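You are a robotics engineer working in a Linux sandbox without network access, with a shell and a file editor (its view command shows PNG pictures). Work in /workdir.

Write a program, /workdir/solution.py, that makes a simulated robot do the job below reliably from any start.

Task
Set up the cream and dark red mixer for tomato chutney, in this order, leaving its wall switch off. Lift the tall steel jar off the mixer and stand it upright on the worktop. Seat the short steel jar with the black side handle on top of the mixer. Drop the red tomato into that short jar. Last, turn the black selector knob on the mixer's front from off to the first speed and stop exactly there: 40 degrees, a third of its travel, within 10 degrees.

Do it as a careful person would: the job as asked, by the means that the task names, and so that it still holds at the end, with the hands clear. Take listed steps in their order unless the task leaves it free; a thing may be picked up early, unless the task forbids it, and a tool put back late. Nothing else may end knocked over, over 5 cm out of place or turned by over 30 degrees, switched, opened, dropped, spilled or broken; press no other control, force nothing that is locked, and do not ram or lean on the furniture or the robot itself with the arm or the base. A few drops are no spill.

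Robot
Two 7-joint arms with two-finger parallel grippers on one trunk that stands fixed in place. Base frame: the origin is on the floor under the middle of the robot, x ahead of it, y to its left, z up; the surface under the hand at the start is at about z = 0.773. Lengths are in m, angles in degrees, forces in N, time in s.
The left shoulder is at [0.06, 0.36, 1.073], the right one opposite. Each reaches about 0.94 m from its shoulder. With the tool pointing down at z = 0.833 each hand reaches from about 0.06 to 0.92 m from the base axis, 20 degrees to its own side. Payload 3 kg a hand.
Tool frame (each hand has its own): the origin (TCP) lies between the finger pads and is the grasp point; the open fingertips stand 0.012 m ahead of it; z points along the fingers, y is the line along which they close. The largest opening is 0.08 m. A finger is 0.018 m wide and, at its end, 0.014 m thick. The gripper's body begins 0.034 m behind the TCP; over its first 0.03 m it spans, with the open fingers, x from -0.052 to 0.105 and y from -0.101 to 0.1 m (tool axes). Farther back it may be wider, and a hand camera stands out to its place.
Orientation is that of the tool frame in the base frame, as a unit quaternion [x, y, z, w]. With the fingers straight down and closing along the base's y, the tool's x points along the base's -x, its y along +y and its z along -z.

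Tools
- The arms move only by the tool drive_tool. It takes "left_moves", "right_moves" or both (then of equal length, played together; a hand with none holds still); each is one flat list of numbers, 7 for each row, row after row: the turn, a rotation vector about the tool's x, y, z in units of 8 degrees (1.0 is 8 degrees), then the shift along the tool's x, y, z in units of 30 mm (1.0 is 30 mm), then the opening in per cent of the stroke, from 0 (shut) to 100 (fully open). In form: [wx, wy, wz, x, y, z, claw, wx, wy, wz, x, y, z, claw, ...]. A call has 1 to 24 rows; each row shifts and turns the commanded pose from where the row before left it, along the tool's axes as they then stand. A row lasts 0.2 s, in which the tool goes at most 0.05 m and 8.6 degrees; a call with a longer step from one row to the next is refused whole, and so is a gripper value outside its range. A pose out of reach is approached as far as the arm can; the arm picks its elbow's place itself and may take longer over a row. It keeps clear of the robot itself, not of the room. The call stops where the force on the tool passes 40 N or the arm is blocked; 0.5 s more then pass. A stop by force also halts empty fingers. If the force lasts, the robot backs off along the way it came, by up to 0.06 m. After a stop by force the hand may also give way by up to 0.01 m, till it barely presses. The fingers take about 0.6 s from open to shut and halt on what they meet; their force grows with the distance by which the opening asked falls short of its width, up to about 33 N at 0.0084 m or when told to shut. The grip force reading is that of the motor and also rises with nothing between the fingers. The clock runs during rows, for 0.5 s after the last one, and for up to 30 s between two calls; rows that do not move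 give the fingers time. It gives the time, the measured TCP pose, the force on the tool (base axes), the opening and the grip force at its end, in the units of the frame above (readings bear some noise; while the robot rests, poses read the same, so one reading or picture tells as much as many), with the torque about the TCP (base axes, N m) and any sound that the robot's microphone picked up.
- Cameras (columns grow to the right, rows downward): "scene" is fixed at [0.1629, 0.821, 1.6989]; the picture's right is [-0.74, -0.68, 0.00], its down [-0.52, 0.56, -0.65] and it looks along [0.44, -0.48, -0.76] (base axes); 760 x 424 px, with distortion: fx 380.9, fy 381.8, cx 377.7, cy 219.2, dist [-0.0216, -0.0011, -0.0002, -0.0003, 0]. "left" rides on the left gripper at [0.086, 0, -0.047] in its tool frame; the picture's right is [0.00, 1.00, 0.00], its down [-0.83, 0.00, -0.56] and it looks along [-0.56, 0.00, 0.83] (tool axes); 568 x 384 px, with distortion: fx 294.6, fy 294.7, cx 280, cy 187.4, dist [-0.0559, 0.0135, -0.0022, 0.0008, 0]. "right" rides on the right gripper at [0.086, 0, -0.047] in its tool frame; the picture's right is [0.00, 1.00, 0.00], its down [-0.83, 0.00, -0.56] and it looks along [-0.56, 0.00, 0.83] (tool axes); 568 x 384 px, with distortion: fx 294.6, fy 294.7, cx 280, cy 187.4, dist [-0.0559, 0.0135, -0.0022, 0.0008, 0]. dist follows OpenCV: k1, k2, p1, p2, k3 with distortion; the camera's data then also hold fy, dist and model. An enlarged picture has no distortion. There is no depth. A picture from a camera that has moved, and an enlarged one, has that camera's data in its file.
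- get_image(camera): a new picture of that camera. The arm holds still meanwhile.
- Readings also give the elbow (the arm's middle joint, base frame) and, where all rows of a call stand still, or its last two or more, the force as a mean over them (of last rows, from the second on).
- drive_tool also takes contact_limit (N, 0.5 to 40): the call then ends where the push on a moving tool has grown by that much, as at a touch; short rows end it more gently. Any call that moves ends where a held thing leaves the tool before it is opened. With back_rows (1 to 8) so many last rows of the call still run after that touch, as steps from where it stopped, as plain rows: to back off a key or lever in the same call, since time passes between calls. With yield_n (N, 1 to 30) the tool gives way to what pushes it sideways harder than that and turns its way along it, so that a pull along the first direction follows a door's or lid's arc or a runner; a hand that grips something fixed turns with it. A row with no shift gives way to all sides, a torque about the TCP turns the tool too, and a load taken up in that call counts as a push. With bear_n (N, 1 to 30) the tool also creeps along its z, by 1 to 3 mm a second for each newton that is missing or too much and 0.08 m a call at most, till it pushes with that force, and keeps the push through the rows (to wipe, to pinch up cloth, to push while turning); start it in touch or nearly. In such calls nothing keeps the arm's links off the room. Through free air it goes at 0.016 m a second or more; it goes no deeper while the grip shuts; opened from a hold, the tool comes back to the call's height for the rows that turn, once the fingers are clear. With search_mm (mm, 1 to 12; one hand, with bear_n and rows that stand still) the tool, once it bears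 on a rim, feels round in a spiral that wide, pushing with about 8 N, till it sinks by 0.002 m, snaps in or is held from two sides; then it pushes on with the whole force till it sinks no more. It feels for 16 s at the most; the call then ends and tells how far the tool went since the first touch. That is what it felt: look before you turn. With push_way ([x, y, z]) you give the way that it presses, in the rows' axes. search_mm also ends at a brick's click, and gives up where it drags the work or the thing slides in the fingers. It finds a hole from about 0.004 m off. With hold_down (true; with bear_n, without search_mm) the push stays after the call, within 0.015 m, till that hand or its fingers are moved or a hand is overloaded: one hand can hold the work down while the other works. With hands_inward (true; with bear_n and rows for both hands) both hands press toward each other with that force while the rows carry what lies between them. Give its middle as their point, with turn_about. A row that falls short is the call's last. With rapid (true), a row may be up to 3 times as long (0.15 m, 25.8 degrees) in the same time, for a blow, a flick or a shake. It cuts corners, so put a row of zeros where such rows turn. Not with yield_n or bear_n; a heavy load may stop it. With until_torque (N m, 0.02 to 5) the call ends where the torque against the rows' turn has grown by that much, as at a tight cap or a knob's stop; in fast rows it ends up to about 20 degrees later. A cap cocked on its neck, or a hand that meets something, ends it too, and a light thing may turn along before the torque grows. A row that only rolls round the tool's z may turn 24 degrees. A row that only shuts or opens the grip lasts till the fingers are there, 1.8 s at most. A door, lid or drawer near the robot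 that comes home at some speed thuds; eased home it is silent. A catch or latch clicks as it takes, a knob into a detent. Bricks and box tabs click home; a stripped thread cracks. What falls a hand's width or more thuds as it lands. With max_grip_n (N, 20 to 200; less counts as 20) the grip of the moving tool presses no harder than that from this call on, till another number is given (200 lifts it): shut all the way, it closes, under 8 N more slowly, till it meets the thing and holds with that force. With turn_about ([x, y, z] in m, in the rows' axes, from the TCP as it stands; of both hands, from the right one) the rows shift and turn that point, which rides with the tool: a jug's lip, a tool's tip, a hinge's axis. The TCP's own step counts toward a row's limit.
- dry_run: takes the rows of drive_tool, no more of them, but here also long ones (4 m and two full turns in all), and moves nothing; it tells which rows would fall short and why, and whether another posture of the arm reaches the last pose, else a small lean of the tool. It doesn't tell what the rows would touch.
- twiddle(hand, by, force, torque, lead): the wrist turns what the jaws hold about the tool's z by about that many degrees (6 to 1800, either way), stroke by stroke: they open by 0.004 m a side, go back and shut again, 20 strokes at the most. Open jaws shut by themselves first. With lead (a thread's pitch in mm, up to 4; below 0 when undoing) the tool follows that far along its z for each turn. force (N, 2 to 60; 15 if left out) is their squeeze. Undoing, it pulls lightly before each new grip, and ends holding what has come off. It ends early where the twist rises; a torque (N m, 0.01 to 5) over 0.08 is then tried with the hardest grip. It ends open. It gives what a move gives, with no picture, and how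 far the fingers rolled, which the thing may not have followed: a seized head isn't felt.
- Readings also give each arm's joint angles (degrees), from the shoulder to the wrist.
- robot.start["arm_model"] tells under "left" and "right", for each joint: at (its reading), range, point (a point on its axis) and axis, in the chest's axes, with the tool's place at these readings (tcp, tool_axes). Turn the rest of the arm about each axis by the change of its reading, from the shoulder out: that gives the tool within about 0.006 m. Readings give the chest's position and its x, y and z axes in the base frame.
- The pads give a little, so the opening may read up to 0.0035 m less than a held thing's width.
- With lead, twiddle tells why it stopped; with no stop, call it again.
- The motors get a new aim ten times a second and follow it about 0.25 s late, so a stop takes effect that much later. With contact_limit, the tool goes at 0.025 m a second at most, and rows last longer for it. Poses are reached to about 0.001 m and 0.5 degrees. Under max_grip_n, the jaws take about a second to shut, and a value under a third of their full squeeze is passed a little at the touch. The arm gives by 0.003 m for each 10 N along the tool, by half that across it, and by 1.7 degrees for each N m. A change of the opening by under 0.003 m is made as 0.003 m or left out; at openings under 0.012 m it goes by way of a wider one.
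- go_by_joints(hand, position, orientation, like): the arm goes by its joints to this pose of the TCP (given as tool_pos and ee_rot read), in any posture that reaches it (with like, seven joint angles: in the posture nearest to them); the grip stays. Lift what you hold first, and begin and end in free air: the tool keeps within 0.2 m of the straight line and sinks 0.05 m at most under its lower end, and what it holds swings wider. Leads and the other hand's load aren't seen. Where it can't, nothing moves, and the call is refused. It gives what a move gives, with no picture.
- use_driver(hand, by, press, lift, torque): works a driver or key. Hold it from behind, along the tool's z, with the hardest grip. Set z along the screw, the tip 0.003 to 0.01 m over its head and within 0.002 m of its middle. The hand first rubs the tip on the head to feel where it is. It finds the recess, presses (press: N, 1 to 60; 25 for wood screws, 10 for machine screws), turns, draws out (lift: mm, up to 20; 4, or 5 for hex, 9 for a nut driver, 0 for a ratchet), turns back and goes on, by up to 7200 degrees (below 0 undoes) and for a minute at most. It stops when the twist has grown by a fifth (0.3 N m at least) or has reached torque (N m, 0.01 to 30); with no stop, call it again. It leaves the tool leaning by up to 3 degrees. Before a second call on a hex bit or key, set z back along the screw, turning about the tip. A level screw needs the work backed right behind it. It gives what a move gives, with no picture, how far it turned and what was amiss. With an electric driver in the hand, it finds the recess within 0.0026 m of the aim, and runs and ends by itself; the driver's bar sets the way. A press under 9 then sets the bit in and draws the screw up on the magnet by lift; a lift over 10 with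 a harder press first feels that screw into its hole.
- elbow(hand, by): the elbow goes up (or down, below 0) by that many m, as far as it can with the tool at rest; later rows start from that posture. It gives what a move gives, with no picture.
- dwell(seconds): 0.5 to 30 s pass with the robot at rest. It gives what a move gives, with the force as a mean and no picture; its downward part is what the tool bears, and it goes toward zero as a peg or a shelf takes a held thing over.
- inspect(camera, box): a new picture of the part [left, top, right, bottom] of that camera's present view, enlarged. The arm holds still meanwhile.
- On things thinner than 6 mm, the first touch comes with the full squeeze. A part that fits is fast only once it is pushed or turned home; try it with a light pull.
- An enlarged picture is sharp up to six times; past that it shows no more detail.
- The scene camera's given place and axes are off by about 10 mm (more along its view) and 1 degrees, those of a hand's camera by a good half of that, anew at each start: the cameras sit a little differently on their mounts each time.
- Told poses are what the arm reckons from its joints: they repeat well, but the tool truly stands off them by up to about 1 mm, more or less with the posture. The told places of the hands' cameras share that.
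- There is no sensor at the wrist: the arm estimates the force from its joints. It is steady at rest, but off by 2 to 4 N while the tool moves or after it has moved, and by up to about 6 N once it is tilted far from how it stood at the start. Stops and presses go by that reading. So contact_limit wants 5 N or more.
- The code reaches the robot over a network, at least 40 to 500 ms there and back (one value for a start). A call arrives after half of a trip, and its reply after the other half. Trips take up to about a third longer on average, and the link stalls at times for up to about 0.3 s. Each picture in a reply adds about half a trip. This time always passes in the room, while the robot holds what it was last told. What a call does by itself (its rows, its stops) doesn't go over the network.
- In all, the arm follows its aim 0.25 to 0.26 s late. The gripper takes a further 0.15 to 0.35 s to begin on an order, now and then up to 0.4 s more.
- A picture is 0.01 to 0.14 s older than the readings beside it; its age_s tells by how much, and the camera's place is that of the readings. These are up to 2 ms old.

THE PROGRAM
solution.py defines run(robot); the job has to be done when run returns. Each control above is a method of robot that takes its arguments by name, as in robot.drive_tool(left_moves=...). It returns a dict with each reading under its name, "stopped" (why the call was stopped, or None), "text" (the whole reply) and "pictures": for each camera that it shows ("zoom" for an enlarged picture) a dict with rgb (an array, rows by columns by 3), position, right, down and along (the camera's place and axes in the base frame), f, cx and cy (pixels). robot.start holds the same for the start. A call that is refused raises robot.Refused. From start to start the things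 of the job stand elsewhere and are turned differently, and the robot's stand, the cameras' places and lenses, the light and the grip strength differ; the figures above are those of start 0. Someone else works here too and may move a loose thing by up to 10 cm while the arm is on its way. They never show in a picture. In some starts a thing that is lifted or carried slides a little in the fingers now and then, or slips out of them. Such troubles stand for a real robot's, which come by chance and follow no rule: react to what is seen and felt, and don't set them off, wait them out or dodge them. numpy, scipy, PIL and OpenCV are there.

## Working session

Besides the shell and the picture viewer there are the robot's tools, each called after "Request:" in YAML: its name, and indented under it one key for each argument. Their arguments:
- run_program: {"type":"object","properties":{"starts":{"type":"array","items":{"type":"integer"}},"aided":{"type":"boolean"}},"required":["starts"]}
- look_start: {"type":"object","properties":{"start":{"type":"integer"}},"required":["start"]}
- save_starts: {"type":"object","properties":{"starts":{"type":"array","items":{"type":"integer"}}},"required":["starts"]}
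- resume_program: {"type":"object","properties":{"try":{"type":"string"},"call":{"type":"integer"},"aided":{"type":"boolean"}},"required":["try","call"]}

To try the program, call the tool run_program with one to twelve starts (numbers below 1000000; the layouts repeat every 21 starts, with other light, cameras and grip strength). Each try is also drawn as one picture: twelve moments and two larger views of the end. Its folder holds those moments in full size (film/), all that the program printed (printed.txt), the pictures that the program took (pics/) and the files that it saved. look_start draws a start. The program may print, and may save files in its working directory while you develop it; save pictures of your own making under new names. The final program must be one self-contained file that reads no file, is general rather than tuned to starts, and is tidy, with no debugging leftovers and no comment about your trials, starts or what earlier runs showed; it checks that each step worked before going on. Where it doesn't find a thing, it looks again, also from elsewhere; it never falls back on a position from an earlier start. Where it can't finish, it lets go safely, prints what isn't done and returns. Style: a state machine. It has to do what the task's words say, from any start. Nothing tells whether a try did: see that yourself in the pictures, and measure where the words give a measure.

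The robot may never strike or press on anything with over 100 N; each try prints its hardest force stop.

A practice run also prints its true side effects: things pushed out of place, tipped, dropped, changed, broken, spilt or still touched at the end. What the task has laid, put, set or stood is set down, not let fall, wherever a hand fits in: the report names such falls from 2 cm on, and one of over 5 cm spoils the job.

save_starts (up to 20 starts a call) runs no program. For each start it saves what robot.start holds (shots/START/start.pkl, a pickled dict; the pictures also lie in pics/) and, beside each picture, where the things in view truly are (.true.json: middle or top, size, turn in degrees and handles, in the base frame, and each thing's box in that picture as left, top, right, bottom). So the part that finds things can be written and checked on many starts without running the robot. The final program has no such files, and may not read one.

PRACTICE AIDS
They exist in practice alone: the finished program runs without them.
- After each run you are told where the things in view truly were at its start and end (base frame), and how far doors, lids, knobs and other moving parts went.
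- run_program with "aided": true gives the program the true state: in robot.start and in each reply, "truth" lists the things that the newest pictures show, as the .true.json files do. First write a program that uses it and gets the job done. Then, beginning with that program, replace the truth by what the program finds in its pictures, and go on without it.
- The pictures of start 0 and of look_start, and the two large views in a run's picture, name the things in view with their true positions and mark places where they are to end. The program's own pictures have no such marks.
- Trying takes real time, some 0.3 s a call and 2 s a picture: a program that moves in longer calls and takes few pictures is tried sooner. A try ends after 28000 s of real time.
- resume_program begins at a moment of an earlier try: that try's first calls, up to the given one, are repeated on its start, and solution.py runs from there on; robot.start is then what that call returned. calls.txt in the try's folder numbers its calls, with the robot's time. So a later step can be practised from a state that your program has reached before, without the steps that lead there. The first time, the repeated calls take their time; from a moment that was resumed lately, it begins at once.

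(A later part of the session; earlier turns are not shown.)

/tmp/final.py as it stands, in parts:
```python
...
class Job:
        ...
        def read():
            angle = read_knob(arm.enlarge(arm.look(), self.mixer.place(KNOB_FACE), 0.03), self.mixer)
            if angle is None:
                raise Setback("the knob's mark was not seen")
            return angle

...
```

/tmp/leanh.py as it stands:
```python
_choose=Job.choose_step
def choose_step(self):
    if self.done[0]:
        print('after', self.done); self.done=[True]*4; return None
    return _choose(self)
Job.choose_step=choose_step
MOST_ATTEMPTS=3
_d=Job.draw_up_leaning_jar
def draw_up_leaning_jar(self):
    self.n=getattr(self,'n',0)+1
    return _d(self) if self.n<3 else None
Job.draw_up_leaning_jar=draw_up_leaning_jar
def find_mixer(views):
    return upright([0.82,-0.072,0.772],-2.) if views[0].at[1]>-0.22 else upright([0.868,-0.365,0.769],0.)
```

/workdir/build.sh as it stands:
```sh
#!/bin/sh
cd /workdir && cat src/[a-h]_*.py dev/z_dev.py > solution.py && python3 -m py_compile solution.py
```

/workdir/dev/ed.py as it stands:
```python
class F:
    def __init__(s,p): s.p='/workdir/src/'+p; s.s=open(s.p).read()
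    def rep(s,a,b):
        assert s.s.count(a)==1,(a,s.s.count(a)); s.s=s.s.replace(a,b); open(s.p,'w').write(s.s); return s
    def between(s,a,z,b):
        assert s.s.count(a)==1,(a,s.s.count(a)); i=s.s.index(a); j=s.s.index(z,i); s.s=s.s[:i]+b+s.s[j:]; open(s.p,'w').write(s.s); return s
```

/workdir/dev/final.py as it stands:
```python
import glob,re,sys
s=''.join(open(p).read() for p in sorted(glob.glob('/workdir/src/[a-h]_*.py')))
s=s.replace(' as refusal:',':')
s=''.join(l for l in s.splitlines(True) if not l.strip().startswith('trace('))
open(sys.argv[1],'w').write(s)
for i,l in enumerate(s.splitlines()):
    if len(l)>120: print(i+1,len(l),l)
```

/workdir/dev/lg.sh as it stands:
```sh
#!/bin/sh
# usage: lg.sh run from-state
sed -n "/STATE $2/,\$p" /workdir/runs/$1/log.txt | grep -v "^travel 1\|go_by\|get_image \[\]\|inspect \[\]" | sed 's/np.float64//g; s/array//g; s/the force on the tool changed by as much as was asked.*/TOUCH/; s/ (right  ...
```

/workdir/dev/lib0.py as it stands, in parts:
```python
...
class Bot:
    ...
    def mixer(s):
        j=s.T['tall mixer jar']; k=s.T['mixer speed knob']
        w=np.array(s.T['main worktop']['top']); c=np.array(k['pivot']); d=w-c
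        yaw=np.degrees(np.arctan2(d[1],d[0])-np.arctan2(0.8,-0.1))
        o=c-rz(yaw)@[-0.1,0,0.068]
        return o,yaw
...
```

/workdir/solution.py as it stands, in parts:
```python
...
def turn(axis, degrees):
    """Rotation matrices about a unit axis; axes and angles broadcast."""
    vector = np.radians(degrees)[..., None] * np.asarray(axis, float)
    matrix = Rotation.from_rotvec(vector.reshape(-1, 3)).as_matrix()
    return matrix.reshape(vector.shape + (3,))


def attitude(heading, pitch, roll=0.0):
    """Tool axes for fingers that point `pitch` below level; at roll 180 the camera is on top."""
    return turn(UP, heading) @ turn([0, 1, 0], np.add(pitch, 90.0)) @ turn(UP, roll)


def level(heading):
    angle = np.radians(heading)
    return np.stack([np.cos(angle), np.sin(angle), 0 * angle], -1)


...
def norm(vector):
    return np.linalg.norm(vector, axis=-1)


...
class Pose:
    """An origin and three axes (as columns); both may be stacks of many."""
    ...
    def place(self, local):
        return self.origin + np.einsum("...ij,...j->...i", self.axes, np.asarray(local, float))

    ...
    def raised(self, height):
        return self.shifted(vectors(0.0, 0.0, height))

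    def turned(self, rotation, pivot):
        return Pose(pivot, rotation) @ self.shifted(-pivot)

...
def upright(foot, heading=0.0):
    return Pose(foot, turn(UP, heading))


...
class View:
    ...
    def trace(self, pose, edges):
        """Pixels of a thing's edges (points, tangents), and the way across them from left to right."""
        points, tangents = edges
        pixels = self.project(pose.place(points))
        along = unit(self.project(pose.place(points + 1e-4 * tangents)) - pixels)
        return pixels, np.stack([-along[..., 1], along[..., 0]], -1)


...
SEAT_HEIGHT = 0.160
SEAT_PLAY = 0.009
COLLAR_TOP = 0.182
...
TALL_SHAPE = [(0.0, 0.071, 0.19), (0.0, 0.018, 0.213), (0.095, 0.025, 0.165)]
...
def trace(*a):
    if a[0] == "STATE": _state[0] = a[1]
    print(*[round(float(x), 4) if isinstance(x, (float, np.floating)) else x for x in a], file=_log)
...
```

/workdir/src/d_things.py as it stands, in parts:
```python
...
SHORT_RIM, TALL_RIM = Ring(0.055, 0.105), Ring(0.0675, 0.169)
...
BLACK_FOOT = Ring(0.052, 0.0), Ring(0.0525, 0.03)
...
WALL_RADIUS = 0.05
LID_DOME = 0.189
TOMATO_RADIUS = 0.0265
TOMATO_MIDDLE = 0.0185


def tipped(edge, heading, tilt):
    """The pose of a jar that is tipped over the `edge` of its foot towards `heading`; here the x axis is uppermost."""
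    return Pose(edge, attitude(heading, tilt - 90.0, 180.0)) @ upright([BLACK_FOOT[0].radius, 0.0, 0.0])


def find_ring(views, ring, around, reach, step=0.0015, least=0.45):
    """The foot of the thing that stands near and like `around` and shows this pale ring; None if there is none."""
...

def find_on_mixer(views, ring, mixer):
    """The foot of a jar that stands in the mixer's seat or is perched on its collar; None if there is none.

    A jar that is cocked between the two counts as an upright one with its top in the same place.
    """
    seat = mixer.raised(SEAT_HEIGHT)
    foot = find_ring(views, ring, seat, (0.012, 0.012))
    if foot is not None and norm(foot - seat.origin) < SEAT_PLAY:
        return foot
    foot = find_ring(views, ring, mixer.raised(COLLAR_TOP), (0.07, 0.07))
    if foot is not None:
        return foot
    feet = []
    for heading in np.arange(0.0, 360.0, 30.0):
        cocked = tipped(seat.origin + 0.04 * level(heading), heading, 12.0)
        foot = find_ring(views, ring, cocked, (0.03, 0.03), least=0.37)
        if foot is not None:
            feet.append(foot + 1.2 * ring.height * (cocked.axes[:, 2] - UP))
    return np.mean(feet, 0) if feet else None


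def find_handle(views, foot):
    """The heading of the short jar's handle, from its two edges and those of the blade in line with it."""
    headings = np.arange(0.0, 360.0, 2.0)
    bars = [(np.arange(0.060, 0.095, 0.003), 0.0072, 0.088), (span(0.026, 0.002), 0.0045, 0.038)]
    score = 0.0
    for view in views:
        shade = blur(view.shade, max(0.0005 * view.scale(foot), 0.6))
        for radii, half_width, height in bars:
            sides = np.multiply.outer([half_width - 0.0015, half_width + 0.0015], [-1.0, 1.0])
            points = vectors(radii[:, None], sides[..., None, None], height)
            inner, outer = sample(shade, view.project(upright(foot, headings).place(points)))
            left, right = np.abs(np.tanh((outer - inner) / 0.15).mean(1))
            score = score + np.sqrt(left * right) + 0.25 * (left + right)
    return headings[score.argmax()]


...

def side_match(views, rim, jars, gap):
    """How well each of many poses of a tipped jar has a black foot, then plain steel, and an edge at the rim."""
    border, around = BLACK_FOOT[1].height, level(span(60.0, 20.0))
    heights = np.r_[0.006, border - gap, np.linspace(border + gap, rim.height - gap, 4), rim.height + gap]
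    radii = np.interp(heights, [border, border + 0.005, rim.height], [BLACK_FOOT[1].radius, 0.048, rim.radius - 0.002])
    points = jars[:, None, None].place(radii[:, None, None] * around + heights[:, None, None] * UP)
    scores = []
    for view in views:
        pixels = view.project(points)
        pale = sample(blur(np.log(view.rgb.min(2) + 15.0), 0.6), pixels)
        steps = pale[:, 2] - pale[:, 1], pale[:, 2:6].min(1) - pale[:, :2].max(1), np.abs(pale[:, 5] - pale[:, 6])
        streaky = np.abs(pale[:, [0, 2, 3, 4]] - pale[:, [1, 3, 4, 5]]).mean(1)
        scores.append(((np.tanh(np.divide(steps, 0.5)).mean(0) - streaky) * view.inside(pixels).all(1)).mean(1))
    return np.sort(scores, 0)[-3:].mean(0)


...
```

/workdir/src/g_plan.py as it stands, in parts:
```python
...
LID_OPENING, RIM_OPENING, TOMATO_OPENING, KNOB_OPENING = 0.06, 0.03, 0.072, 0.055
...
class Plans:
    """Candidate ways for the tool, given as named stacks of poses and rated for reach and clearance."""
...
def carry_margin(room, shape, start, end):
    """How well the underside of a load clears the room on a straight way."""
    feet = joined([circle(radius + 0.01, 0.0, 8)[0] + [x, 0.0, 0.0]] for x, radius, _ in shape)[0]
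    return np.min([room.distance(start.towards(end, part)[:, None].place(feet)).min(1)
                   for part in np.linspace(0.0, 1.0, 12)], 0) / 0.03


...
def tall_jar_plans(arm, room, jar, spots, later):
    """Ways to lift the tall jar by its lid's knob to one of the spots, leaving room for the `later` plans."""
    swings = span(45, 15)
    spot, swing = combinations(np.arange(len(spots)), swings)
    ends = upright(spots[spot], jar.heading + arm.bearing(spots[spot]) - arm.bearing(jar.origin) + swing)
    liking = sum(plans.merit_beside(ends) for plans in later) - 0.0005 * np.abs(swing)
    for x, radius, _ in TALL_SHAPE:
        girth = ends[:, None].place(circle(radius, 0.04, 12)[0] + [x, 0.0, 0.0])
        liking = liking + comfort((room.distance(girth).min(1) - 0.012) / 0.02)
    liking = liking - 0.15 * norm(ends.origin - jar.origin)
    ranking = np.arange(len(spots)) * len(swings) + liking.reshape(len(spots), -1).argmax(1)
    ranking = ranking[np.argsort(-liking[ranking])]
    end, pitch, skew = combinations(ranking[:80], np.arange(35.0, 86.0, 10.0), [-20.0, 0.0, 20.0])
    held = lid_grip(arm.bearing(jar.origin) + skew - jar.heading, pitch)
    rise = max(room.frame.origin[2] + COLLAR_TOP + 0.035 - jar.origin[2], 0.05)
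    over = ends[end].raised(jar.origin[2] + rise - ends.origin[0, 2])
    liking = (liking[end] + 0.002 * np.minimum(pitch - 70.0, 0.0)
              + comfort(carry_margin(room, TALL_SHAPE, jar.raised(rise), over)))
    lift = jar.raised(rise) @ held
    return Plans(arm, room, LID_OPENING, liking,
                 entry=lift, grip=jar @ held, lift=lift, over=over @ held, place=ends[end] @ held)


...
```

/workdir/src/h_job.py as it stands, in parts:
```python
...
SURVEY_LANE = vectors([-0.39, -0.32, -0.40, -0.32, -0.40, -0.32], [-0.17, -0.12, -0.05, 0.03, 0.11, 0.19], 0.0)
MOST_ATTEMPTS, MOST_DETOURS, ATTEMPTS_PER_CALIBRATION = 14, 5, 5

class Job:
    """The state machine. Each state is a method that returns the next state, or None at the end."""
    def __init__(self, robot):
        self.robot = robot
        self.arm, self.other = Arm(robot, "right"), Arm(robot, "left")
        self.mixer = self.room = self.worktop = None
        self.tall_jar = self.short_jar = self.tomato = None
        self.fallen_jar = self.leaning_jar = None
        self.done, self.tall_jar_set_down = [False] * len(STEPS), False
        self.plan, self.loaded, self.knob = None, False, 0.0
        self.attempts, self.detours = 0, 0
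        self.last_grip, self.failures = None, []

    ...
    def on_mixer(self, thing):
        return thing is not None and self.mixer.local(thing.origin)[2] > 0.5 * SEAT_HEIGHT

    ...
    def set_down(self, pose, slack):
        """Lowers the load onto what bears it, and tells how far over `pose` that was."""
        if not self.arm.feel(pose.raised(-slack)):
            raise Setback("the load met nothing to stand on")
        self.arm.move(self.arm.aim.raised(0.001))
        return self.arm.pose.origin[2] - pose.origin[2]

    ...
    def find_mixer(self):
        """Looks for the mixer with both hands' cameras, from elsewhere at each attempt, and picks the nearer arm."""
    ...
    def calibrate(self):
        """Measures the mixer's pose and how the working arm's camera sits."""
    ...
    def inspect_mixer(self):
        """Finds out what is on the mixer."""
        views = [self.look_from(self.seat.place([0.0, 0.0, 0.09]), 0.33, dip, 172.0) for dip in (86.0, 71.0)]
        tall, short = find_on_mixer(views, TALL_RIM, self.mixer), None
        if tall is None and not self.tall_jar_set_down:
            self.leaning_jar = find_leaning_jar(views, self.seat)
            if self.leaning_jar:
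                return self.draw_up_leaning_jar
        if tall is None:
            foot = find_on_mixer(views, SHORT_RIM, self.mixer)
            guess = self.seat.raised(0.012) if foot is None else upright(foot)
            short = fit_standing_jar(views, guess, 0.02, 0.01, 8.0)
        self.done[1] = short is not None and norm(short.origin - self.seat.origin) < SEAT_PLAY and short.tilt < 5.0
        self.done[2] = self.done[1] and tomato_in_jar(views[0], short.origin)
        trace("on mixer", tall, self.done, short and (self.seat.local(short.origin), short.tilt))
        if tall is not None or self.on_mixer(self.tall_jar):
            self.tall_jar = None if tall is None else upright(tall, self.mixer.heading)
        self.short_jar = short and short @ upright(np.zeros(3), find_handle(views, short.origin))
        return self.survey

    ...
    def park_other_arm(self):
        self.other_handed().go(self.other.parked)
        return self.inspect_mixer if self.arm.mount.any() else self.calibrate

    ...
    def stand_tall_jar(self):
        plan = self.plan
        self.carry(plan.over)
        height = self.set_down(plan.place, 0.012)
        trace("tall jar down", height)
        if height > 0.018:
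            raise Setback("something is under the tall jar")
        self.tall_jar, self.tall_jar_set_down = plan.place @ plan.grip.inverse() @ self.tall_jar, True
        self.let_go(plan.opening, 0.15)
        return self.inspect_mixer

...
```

```bash
cd /workdir; grep "^on mixer" runs/096_start457/log.txt | cut -c1-60; dev/lg.sh 096_start457 take_tall_jar 40 200 | sed 's/ q \[[^]]*\]//' | grep -v "^plans" | cut -c1-130 | head -14
```

```text
on mixer [ 0.9233 -0.3773  0.9294] [False, False, False, Fal
on mixer [ 0.9236 -0.377   0.9293] [False, False, False, Fal
on mixer [ 0.9232 -0.3772  0.9294] [False, False, False, Fal
STATE take_tall_jar
plan 1440 -2.0154 12.5839 3.4448 8.8807 [('grip', (35.0), (-111.0)), ('place', (35.0), (-126.0))]
  drive r t 234.1 [0.9238, -0.3776, 1.1882] F [1.8, -3.2, 1.9] w 0.06 g 0.2 
  drive r t 237.5 [0.9231, -0.3774, 1.1505] F [0.1, -1.2, 1.7] w 0.06 g 0.1 ["stopped in row 14: TOUCH
  drive r t 238.2 [0.9242, -0.3772, 1.153] F [0.8, -1.1, 0.6] w 0.06 g 0.1 
  drive r t 239.6 [0.9238, -0.3775, 1.1503] F [0.9, -0.9, 1.9] w 0.06 g 0.1 ["stopped in row 4: TOUCH
SETBACK the hand met something on its way
STATE recover
  drive r t 241.5 [0.9238, -0.3777, 1.1804] F [0.9, -1.6, 1.4] w 0.06 g 0.1 
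  drive r t 242.7 [0.9236, -0.3772, 1.2297] F [0.3, -1.0, 1.3] w 0.06 g 0.1 
STATE inspect_mixer
  drive r t 244.1 [0.9234, -0.3776, 1.2307] F [0.7, -1.6, 1.5] w 0.0799 g 0.0 
ring 0.0675 0.12
ring 0.0675 0.38
```

```bash
cd /workdir/dev; cat > /tmp/e.py <<'E'
from ed import F
T='''def tipped(edge, heading, tilt):
    """The pose of a jar that is tipped over the `edge` of its foot towards `heading`; here the x axis is uppermost."""
    return Pose(edge, attitude(heading, tilt - 90.0, 180.0)) @ upright([BLACK_FOOT[0].radius, 0.0, 0.0])


'''
F('d_things.py').rep(T,'').rep('def side_match(',T+'def side_match(').between('def find_on_mixer','def find_handle','''def find_on_mixer(views, ring, mixer):
    """The pose of a jar that is in the mixer's seat, perched on its collar or cocked between the two; else None."""
    seat = mixer.raised(SEAT_HEIGHT)
    foot = find_ring(views, ring, seat, (0.012, 0.012))
    if foot is None or norm(foot - seat.origin) >= SEAT_PLAY:
        foot = find_ring(views, ring, mixer.raised(COLLAR_TOP), (0.07, 0.07))
    if foot is not None:
        return Pose(foot, seat.axes)
    feet, axes = [], []
    for lean in np.arange(0.0, 360.0, 30.0):
        cocked = seat.turned(turn(level(lean + 90.0), COCKED_TILT), seat.origin + WALL_RADIUS * level(lean))
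        foot = find_ring(views, ring, cocked, (0.03, 0.03), least=0.37)
        if foot is not None:
            feet.append(foot)
            axes.append(cocked.axes)
    return Pose(np.mean(feet, 0), Rotation.from_matrix(axes).mean().as_matrix()) if feet else None


''').rep("LID_DOME = 0.189\n","LID_DOME = 0.189\nCOCKED_TILT = 13.0\n")
F('g_plan.py').rep('''    lift = jar.raised(rise) @ held
    return Plans(arm, room, LID_OPENING, liking,
                 entry=lift, grip=jar @ held, lift=lift, over=over @ held, place=ends[end] @ held)
''','''    return Plans(arm, room, LID_OPENING, liking, entry=jar.raised(rise) @ held, grip=jar @ held,
                 lift=lifted @ held, over=over @ held, place=ends[end] @ held)
''').rep('''    over = ends[end].raised(jar.origin[2] + rise - ends.origin[0, 2])
''','''    lifted = upright(jar.origin, jar.heading).raised(rise)
    over = ends[end].raised(lifted.origin[2] - ends.origin[0, 2])
''').rep("carry_margin(room, TALL_SHAPE, jar.raised(rise), over)","carry_margin(room, TALL_SHAPE, lifted, over)")
F('h_job.py').rep('''            foot = find_on_mixer(views, SHORT_RIM, self.mixer)
            guess = self.seat.raised(0.012) if foot is None else upright(foot)
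''','''            guess = find_on_mixer(views, SHORT_RIM, self.mixer) or self.seat.raised(0.012)
''').rep('''        if tall is not None or self.on_mixer(self.tall_jar):
            self.tall_jar = None if tall is None else upright(tall, self.mixer.heading)
''','''        if tall or self.on_mixer(self.tall_jar):
            self.tall_jar = tall
''').rep("find_handle(views, short.origin))","find_handle(views, short.origin) - short.heading)").rep('trace("on mixer", tall,','trace("on mixer", tall and (tall.place([0, 0, 0.192]), tall.tilt),')
E
PYTHONPATH=.:$PYTHONPATH python /tmp/e.py; cd ..; ./build.sh; cat /tmp/leanh.py >> solution.py
```

```text
(no output)
```

Request:
resume_program:
  try: "070_start457"
  call: 62

```text
start 457: the program ran to its end; ended at 293 s after 76 calls; force stops 0; side effects: none; picture: runs/097_start457/film.png
truly, at the start (base frame, m): tall mixer jar middle [0.894, -0.362, 1.013], turned -1.0 degrees; main worktop top [0.685, 0.442, 0.767], turned -1.0 degrees; small mixer jar middle [0.639, -0.24, 0.82], turned -2.0 degrees; ripe tomato middle [0.425, -0.309, 0.785], turned 117.0 degrees; mixer speed knob middle [0.758, -0.36, 0.835], turned to 0.0 degrees (shut 0.0, open 120.0); puri press lid middle [0.696, 0.114, 0.891], turned to 110.0 degrees (shut 0.0, open 110.0)
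truly, at the end (base frame, m): tall mixer jar middle [0.442, -0.489, 0.853], turned 2.0 degrees; main worktop top [0.685, 0.442, 0.767], turned -1.0 degrees; small mixer jar middle [0.639, -0.24, 0.82], turned -2.0 degrees; mixer jar seat top [0.87, -0.362, 0.927], turned -1.0 degrees; ripe tomato middle [0.425, -0.309, 0.785], turned 117.0 degrees; mixer speed knob middle [0.758, -0.36, 0.835], turned to 0.0 degrees (shut 0.0, open 120.0); tall mixer jar lid middle [0.418, -0.49, 0.959], turned 2.0 degrees
truly, parts that move: mixer speed knob turns from 0 (shut) to 120 (open) degrees: 0 at the start, 0 to 0 on the way, 0 at the end; puri press lid turns from 0 (shut) to 110 (open) degrees: 110 at the start, 110 to 110 on the way, 110 at the end; mixer coupler turns from 0 (shut) to 360 (open) degrees: -5.8 at the start, -5.9 to -3.9 on the way, -3.9 at the end; mixer wall switch turns from -11 (shut) to 11 (open) degrees: -11 at the start, -11 to -11 on the way, -11 at the end; large burner knob turns from 0 (shut) to 160 (open) degrees: 0 at the start, 0 to 0 on the way, 0 at the end
after [True, False, False, False]
```

Request:
resume_program:
  try: "091_start463"
  call: 38

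```text
start 463: the program ran to its end; ended at 222 s after 76 calls; force stops 0; side effects: none; picture: runs/098_start463/film.png
truly, at the start (base frame, m): tall mixer jar middle [0.841, -0.077, 1.015], turned -3.0 degrees; main worktop top [0.663, 0.735, 0.77], turned -3.0 degrees; small mixer jar middle [0.481, 0.034, 0.822], turned 24.0 degrees; mixer jar seat top [0.817, -0.075, 0.929], turned -3.0 degrees; ripe tomato middle [0.407, -0.101, 0.788], turned 14.0 degrees; mixer speed knob middle [0.705, -0.069, 0.837], turned to 0.0 degrees (shut 0.0, open 120.0); tall mixer jar lid middle [0.817, -0.075, 1.121], turned -3.0 degrees; pressure cooker lid middle [0.541, -0.407, 1.065], turned 147.0 degrees; pressure cooker middle [0.551, -0.413, 0.967], turned 147.0 degrees; mixer grinder middle [0.817, -0.075, 0.86], turned -93.0 degrees; puri press lid middle [0.661, 0.407, 0.893], turned to 110.0 degrees (shut 0.0, open 110.0); mixer grinder plug middle [0.967, -0.224, 0.944], turned -93.0 degrees; brass mortar middle [0.616, 0.267, 0.812], turned -3.0 degrees; mixer wall switch middle [0.956, -0.304, 0.949], turned to -11.0 degrees (shut -11.0, open 11.0); brass pestle middle [0.724, 0.23, 0.857], turned -3.0 degrees
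truly, at the end (base frame, m): tall mixer jar middle [0.368, 0.262, 0.855], turned 52.0 degrees; main worktop top [0.663, 0.735, 0.77], turned -3.0 degrees; small mixer jar middle [0.481, 0.034, 0.822], turned 24.0 degrees; mixer jar seat top [0.817, -0.075, 0.929], turned -3.0 degrees; ripe tomato middle [0.407, -0.101, 0.788], turned 14.0 degrees; mixer speed knob middle [0.705, -0.069, 0.837], turned to 0.0 degrees (shut 0.0, open 120.0); tall mixer jar lid middle [0.353, 0.243, 0.961], turned 52.0 degrees
truly, parts that move: mixer speed knob turns from 0 (shut) to 120 (open) degrees: 0 at the start, 0 to 0 on the way, 0 at the end; puri press lid turns from 0 (shut) to 110 (open) degrees: 110 at the start, 110 to 110 on the way, 110 at the end; mixer wall switch turns from -11 (shut) to 11 (open) degrees: -11 at the start, -11 to -11 on the way, -11 at the end; mixer coupler turns from 0 (shut) to 360 (open) degrees: -2.8 at the start, -2.9 to 4.3 on the way, 4.3 at the end; coconut scraper crank turns from 0 (shut) to 360 (open) degrees: -0.4 at the start, -0.4 to -0.4 on the way, -0.4 at the end
after [True, False, False, False]
```

```bash
cd /workdir/dev; cat > /tmp/e.py <<'E'
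from ed import F
F('h_job.py').rep("MOST_ATTEMPTS, MOST_DETOURS, ATTEMPTS_PER_CALIBRATION = 14, 5, 5","MOST_ATTEMPTS, MOST_DETOURS, MOST_INSPECTIONS, ATTEMPTS_PER_CALIBRATION = 14, 5, 28, 5").rep("self.attempts, self.detours = 0, 0","self.attempts = self.detours = self.inspections = 0").rep('''        """Finds out what is on the mixer."""
''','''        """Finds out what is on the mixer."""
        self.inspections += 1
        if self.inspections > MOST_INSPECTIONS:
            return None
''')
E
PYTHONPATH=.:$PYTHONPATH python /tmp/e.py; cd ..; ./build.sh; cat >> solution.py <<'E'
def run(robot):
    job=Job(robot)
    for job.attempts in (1,2,3):
        try: job.find_mixer(); print(job.attempts, job.mixer.origin.round(3))
        except (Setback,robot.Refused) as e: print(job.attempts,e)
    job.park_other_arm(); job.calibrate(); print(job.mixer.origin.round(3))
E
```

```text
(no output)
```

Request:
run_program:
  starts: [463,464,469]

```text
start 463: the program ran to its end; ended at 25 s after 22 calls; force stops 0; side effects: none; picture: runs/099_start463/film.png
truly, at the start (base frame, m): tall mixer jar middle [0.841, -0.077, 1.015], turned -3.0 degrees; main worktop top [0.663, 0.735, 0.77], turned -3.0 degrees; small mixer jar middle [0.481, 0.034, 0.822], turned 24.0 degrees; mixer jar seat top [0.817, -0.075, 0.929], turned -3.0 degrees; ripe tomato middle [0.407, -0.101, 0.788], turned 14.0 degrees; mixer speed knob middle [0.705, -0.069, 0.837], turned to 0.0 degrees (shut 0.0, open 120.0); tall mixer jar lid middle [0.817, -0.075, 1.121], turned -3.0 degrees; pressure cooker lid middle [0.541, -0.407, 1.065], turned 147.0 degrees; pressure cooker middle [0.551, -0.413, 0.967], turned 147.0 degrees; mixer grinder middle [0.817,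 -0.075, 0.86], turned -93.0 degrees; puri press lid middle [0.661, 0.407, 0.893], turned to 110.0 degrees (shut 0.0, open 110.0); mixer grinder plug middle [0.967, -0.224, 0.944], turned -93.0 degrees; brass mortar middle [0.616, 0.267, 0.812], turned -3.0 degrees; mixer wall switch middle [0.956, -0.304, 0.949], turned to -11.0 degrees (shut -11.0, open 11.0); brass pestle middle [0.724, 0.23, 0.857], turned -3.0 degrees
truly, at the end (base frame, m): tall mixer jar middle [0.841, -0.077, 1.015], turned -3.0 degrees; main worktop top [0.663, 0.735, 0.77], turned -3.0 degrees; small mixer jar middle [0.481, 0.034, 0.822], turned 24.0 degrees; ripe tomato middle [0.407, -0.101, 0.788], turned 14.0 degrees; mixer speed knob middle [0.705, -0.069, 0.837], turned to 0.0 degrees (shut 0.0, open 120.0); tall mixer jar lid middle [0.817, -0.075, 1.121], turned -3.0 degrees; pressure cooker lid middle [0.541, -0.407, 1.065], turned 147.0 degrees; pressure cooker middle [0.551, -0.413, 0.967], turned 147.0 degrees
truly, parts that move: mixer speed knob turns from 0 (shut) to 120 (open) degrees: 0 at the start, 0 to 0 on the way, 0 at the end; puri press lid turns from 0 (shut) to 110 (open) degrees: 110 at the start, 110 to 110 on the way, 110 at the end; mixer wall switch turns from -11 (shut) to 11 (open) degrees: -11 at the start, -11 to -11 on the way, -11 at the end; large burner knob turns from 0 (shut) to 160 (open) degrees: 0 at the start, 0 to 0 on the way, 0 at the end; puri press lever turns from 0 (shut) to 120 (open) degrees: 120 at the start, 120 to 120 on the way, 120 at the end; small burner knob turns from 0 (shut) to 160 (open) degrees: 0 at the start, 0 to 0 on the way, 0 at the end; medium burner knob turns from 0 (shut) to 160 (open) degrees: 0 at the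 start, 0 to 0 on the way, 0 at the end
1 [ 0.82  -0.07   0.766]
2 the mixer was not seen
3 [ 0.816 -0.073  0.764]
[ 0.817 -0.076  0.769]

start 464: the program ran to its end; ended at 30 s after 22 calls; force stops 0; side effects: none; picture: runs/099_start464/film.png
truly, at the start (base frame, m): tall mixer jar middle [0.797, -0.192, 1.029], turned -4.0 degrees; main worktop top [0.635, 0.623, 0.784], turned -4.0 degrees; small mixer jar middle [0.416, 0.118, 0.837], turned -129.0 degrees; mixer jar seat top [0.772, -0.19, 0.944], turned -4.0 degrees; ripe tomato middle [0.482, -0.121, 0.802], turned -58.0 degrees; mixer speed knob middle [0.661, -0.181, 0.852], turned to 0.0 degrees (shut 0.0, open 120.0); tall mixer jar lid middle [0.772, -0.19, 1.136], turned -4.0 degrees; mixer grinder middle [0.772, -0.19, 0.875], turned -94.0 degrees; puri press lid middle [0.627, 0.296, 0.908], turned to 110.0 degrees (shut 0.0, open 110.0); mixer grinder plug middle [0.919, -0.342, 0.959], turned -94.0 degrees; pressure cooker lid middle [0.489, -0.515, 1.08], turned 146.0 degrees; mixer wall switch middle [0.907, -0.421, 0.963], turned to -11.0 degrees (shut -11.0, open 11.0); pressure cooker middle [0.499, -0.522, 0.981], turned 146.0 degrees; kadhi ladle middle [0.929, 0.239, 1.259], turned -94.0 degrees; peppercorn cup middle [0.737, -0.007, 0.822], turned 1.0 degrees; flour sieve middle [0.937, 0.356, 1.314], turned -94.0 degrees
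truly, at the end (base frame, m): tall mixer jar middle [0.797, -0.192, 1.029], turned -4.0 degrees; main worktop top [0.635, 0.623, 0.784], turned -4.0 degrees; small mixer jar middle [0.416, 0.118, 0.837], turned -129.0 degrees; mixer jar seat top [0.772, -0.19, 0.944], turned -4.0 degrees; ripe tomato middle [0.482, -0.121, 0.802], turned -58.0 degrees; mixer speed knob middle [0.661, -0.181, 0.852], turned to 0.0 degrees (shut 0.0, open 120.0); tall mixer jar lid middle [0.772, -0.19, 1.136], turned -4.0 degrees; pressure cooker lid middle [0.489, -0.515, 1.08], turned 146.0 degrees; pressure cooker middle [0.499, -0.522, 0.981], turned 146.0 degrees
truly, parts that move: mixer speed knob turns from 0 (shut) to 120 (open) degrees: 0 at the start, 0 to 0 on the way, 0 at the end; puri press lid turns from 0 (shut) to 110 (open) degrees: 110 at the start, 110 to 110 on the way, 110 at the end; mixer wall switch turns from -11 (shut) to 11 (open) degrees: -11 at the start, -11 to -11 on the way, -11 at the end; puri press lever turns from 0 (shut) to 120 (open) degrees: 120 at the start, 120 to 120 on the way, 120 at the end; large burner knob turns from 0 (shut) to 160 (open) degrees: 0 at the start, 0 to 0 on the way, 0 at the end; small burner knob turns from 0 (shut) to 160 (open) degrees: 0 at the start, 0 to 0 on the way, 0 at the end
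1 [ 0.766 -0.185  0.781]
2 the mixer was not seen
3 [ 0.764 -0.188  0.781]
[ 0.772 -0.19   0.784]

start 469: the program ran to its end; ended at 32 s after 22 calls; force stops 0; side effects: none; picture: runs/099_start469/film.png
truly, at the start (base frame, m): tall mixer jar middle [0.928, -0.369, 1.018], turned -5.0 degrees; main worktop top [0.772, 0.447, 0.773], turned -5.0 degrees; small mixer jar middle [0.52, -0.357, 0.825], turned -159.0 degrees; mixer jar seat top [0.903, -0.367, 0.933], turned -5.0 degrees; ripe tomato middle [0.478, -0.119, 0.791], turned -144.0 degrees; mixer speed knob middle [0.792, -0.357, 0.841], turned to 0.0 degrees (shut 0.0, open 120.0); pressure cooker lid middle [0.618, -0.69, 1.068], turned 145.0 degrees
truly, at the end (base frame, m): tall mixer jar middle [0.928, -0.369, 1.018], turned -5.0 degrees; main worktop top [0.772, 0.447, 0.773], turned -5.0 degrees; small mixer jar middle [0.52, -0.357, 0.825], turned -159.0 degrees; mixer jar seat top [0.903, -0.367, 0.933], turned -5.0 degrees; ripe tomato middle [0.478, -0.119, 0.791], turned -144.0 degrees; mixer speed knob middle [0.792, -0.357, 0.841], turned to 0.0 degrees (shut 0.0, open 120.0); tall mixer jar lid middle [0.903, -0.367, 1.124], turned -5.0 degrees; pressure cooker lid middle [0.618, -0.69, 1.068], turned 145.0 degrees
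truly, parts that move: mixer speed knob turns from 0 (shut) to 120 (open) degrees: 0 at the start, 0 to 0 on the way, 0 at the end; puri press lever turns from 0 (shut) to 120 (open) degrees: 120 at the start, 120 to 120 on the way, 120 at the end; large burner knob turns from 0 (shut) to 160 (open) degrees: 0 at the start, 0 to 0 on the way, 0 at the end; puri press lid turns from 0 (shut) to 110 (open) degrees: 110 at the start, 110 to 110 on the way, 110 at the end
1 [ 0.903 -0.365  0.777]
2 [ 0.902 -0.364  0.778]
3 [ 0.902 -0.367  0.778]
[ 0.904 -0.366  0.773]
```

```bash
cd /workdir; python dev/final.py /workdir/solution.py; cp solution.py /tmp/final_v5.py; rm -rf /tmp/src_v5; cp -r src /tmp/src_v5; python - <<'E'
import re,ast
s=open('/workdir/solution.py').read(); t=ast.parse(s)
names=[n.name for n in ast.walk(t) if isinstance(n,(ast.FunctionDef,ast.ClassDef))]+re.findall(r'\b[A-Z][A-Z_]{2,}\b',s)
print([n for n in set(names) if len(re.findall(r'\b'+n+r'\b',s))<2], len(s.splitlines()), 'trace(' in re.sub(r'(view\.|def )trace\(','',s))
for f in ast.walk(t):
    if isinstance(f,ast.FunctionDef):
        st={n.id for n in ast.walk(f) if isinstance(n,ast.Name) and isinstance(n.ctx,ast.Store)}|{a.arg for a in f.args.args}; ld={n.id for n in ast.walk(f) if isinstance(n,ast.Name) and isinstance(n.ctx,ast.Load)}
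        if st-ld-{'_'}: print(f.name,st-ld)
E
```

```text
['INTER_NEAREST', '__matmul__', 'RETR_EXTERNAL', '__getitem__', 'CHAIN_APPROX_NONE'] 1588 False
right_fallen_jar {'height'}
```

```bash
cd /workdir/dev; cat > /tmp/e.py <<'E'
from ed import F
F('h_job.py').rep('''        height = self.set_down(plan.place, 0.012)
        trace("righted", height)
''','''        self.set_down(plan.place, 0.012)
''')
E
PYTHONPATH=.:$PYTHONPATH python /tmp/e.py; cd ..; python dev/final.py /workdir/solution.py; cp solution.py /tmp/final_v5.py; rm -rf /tmp/src_v5; cp -r src /tmp/src_v5; python -c "import solution"
```

```text
(no output)
```

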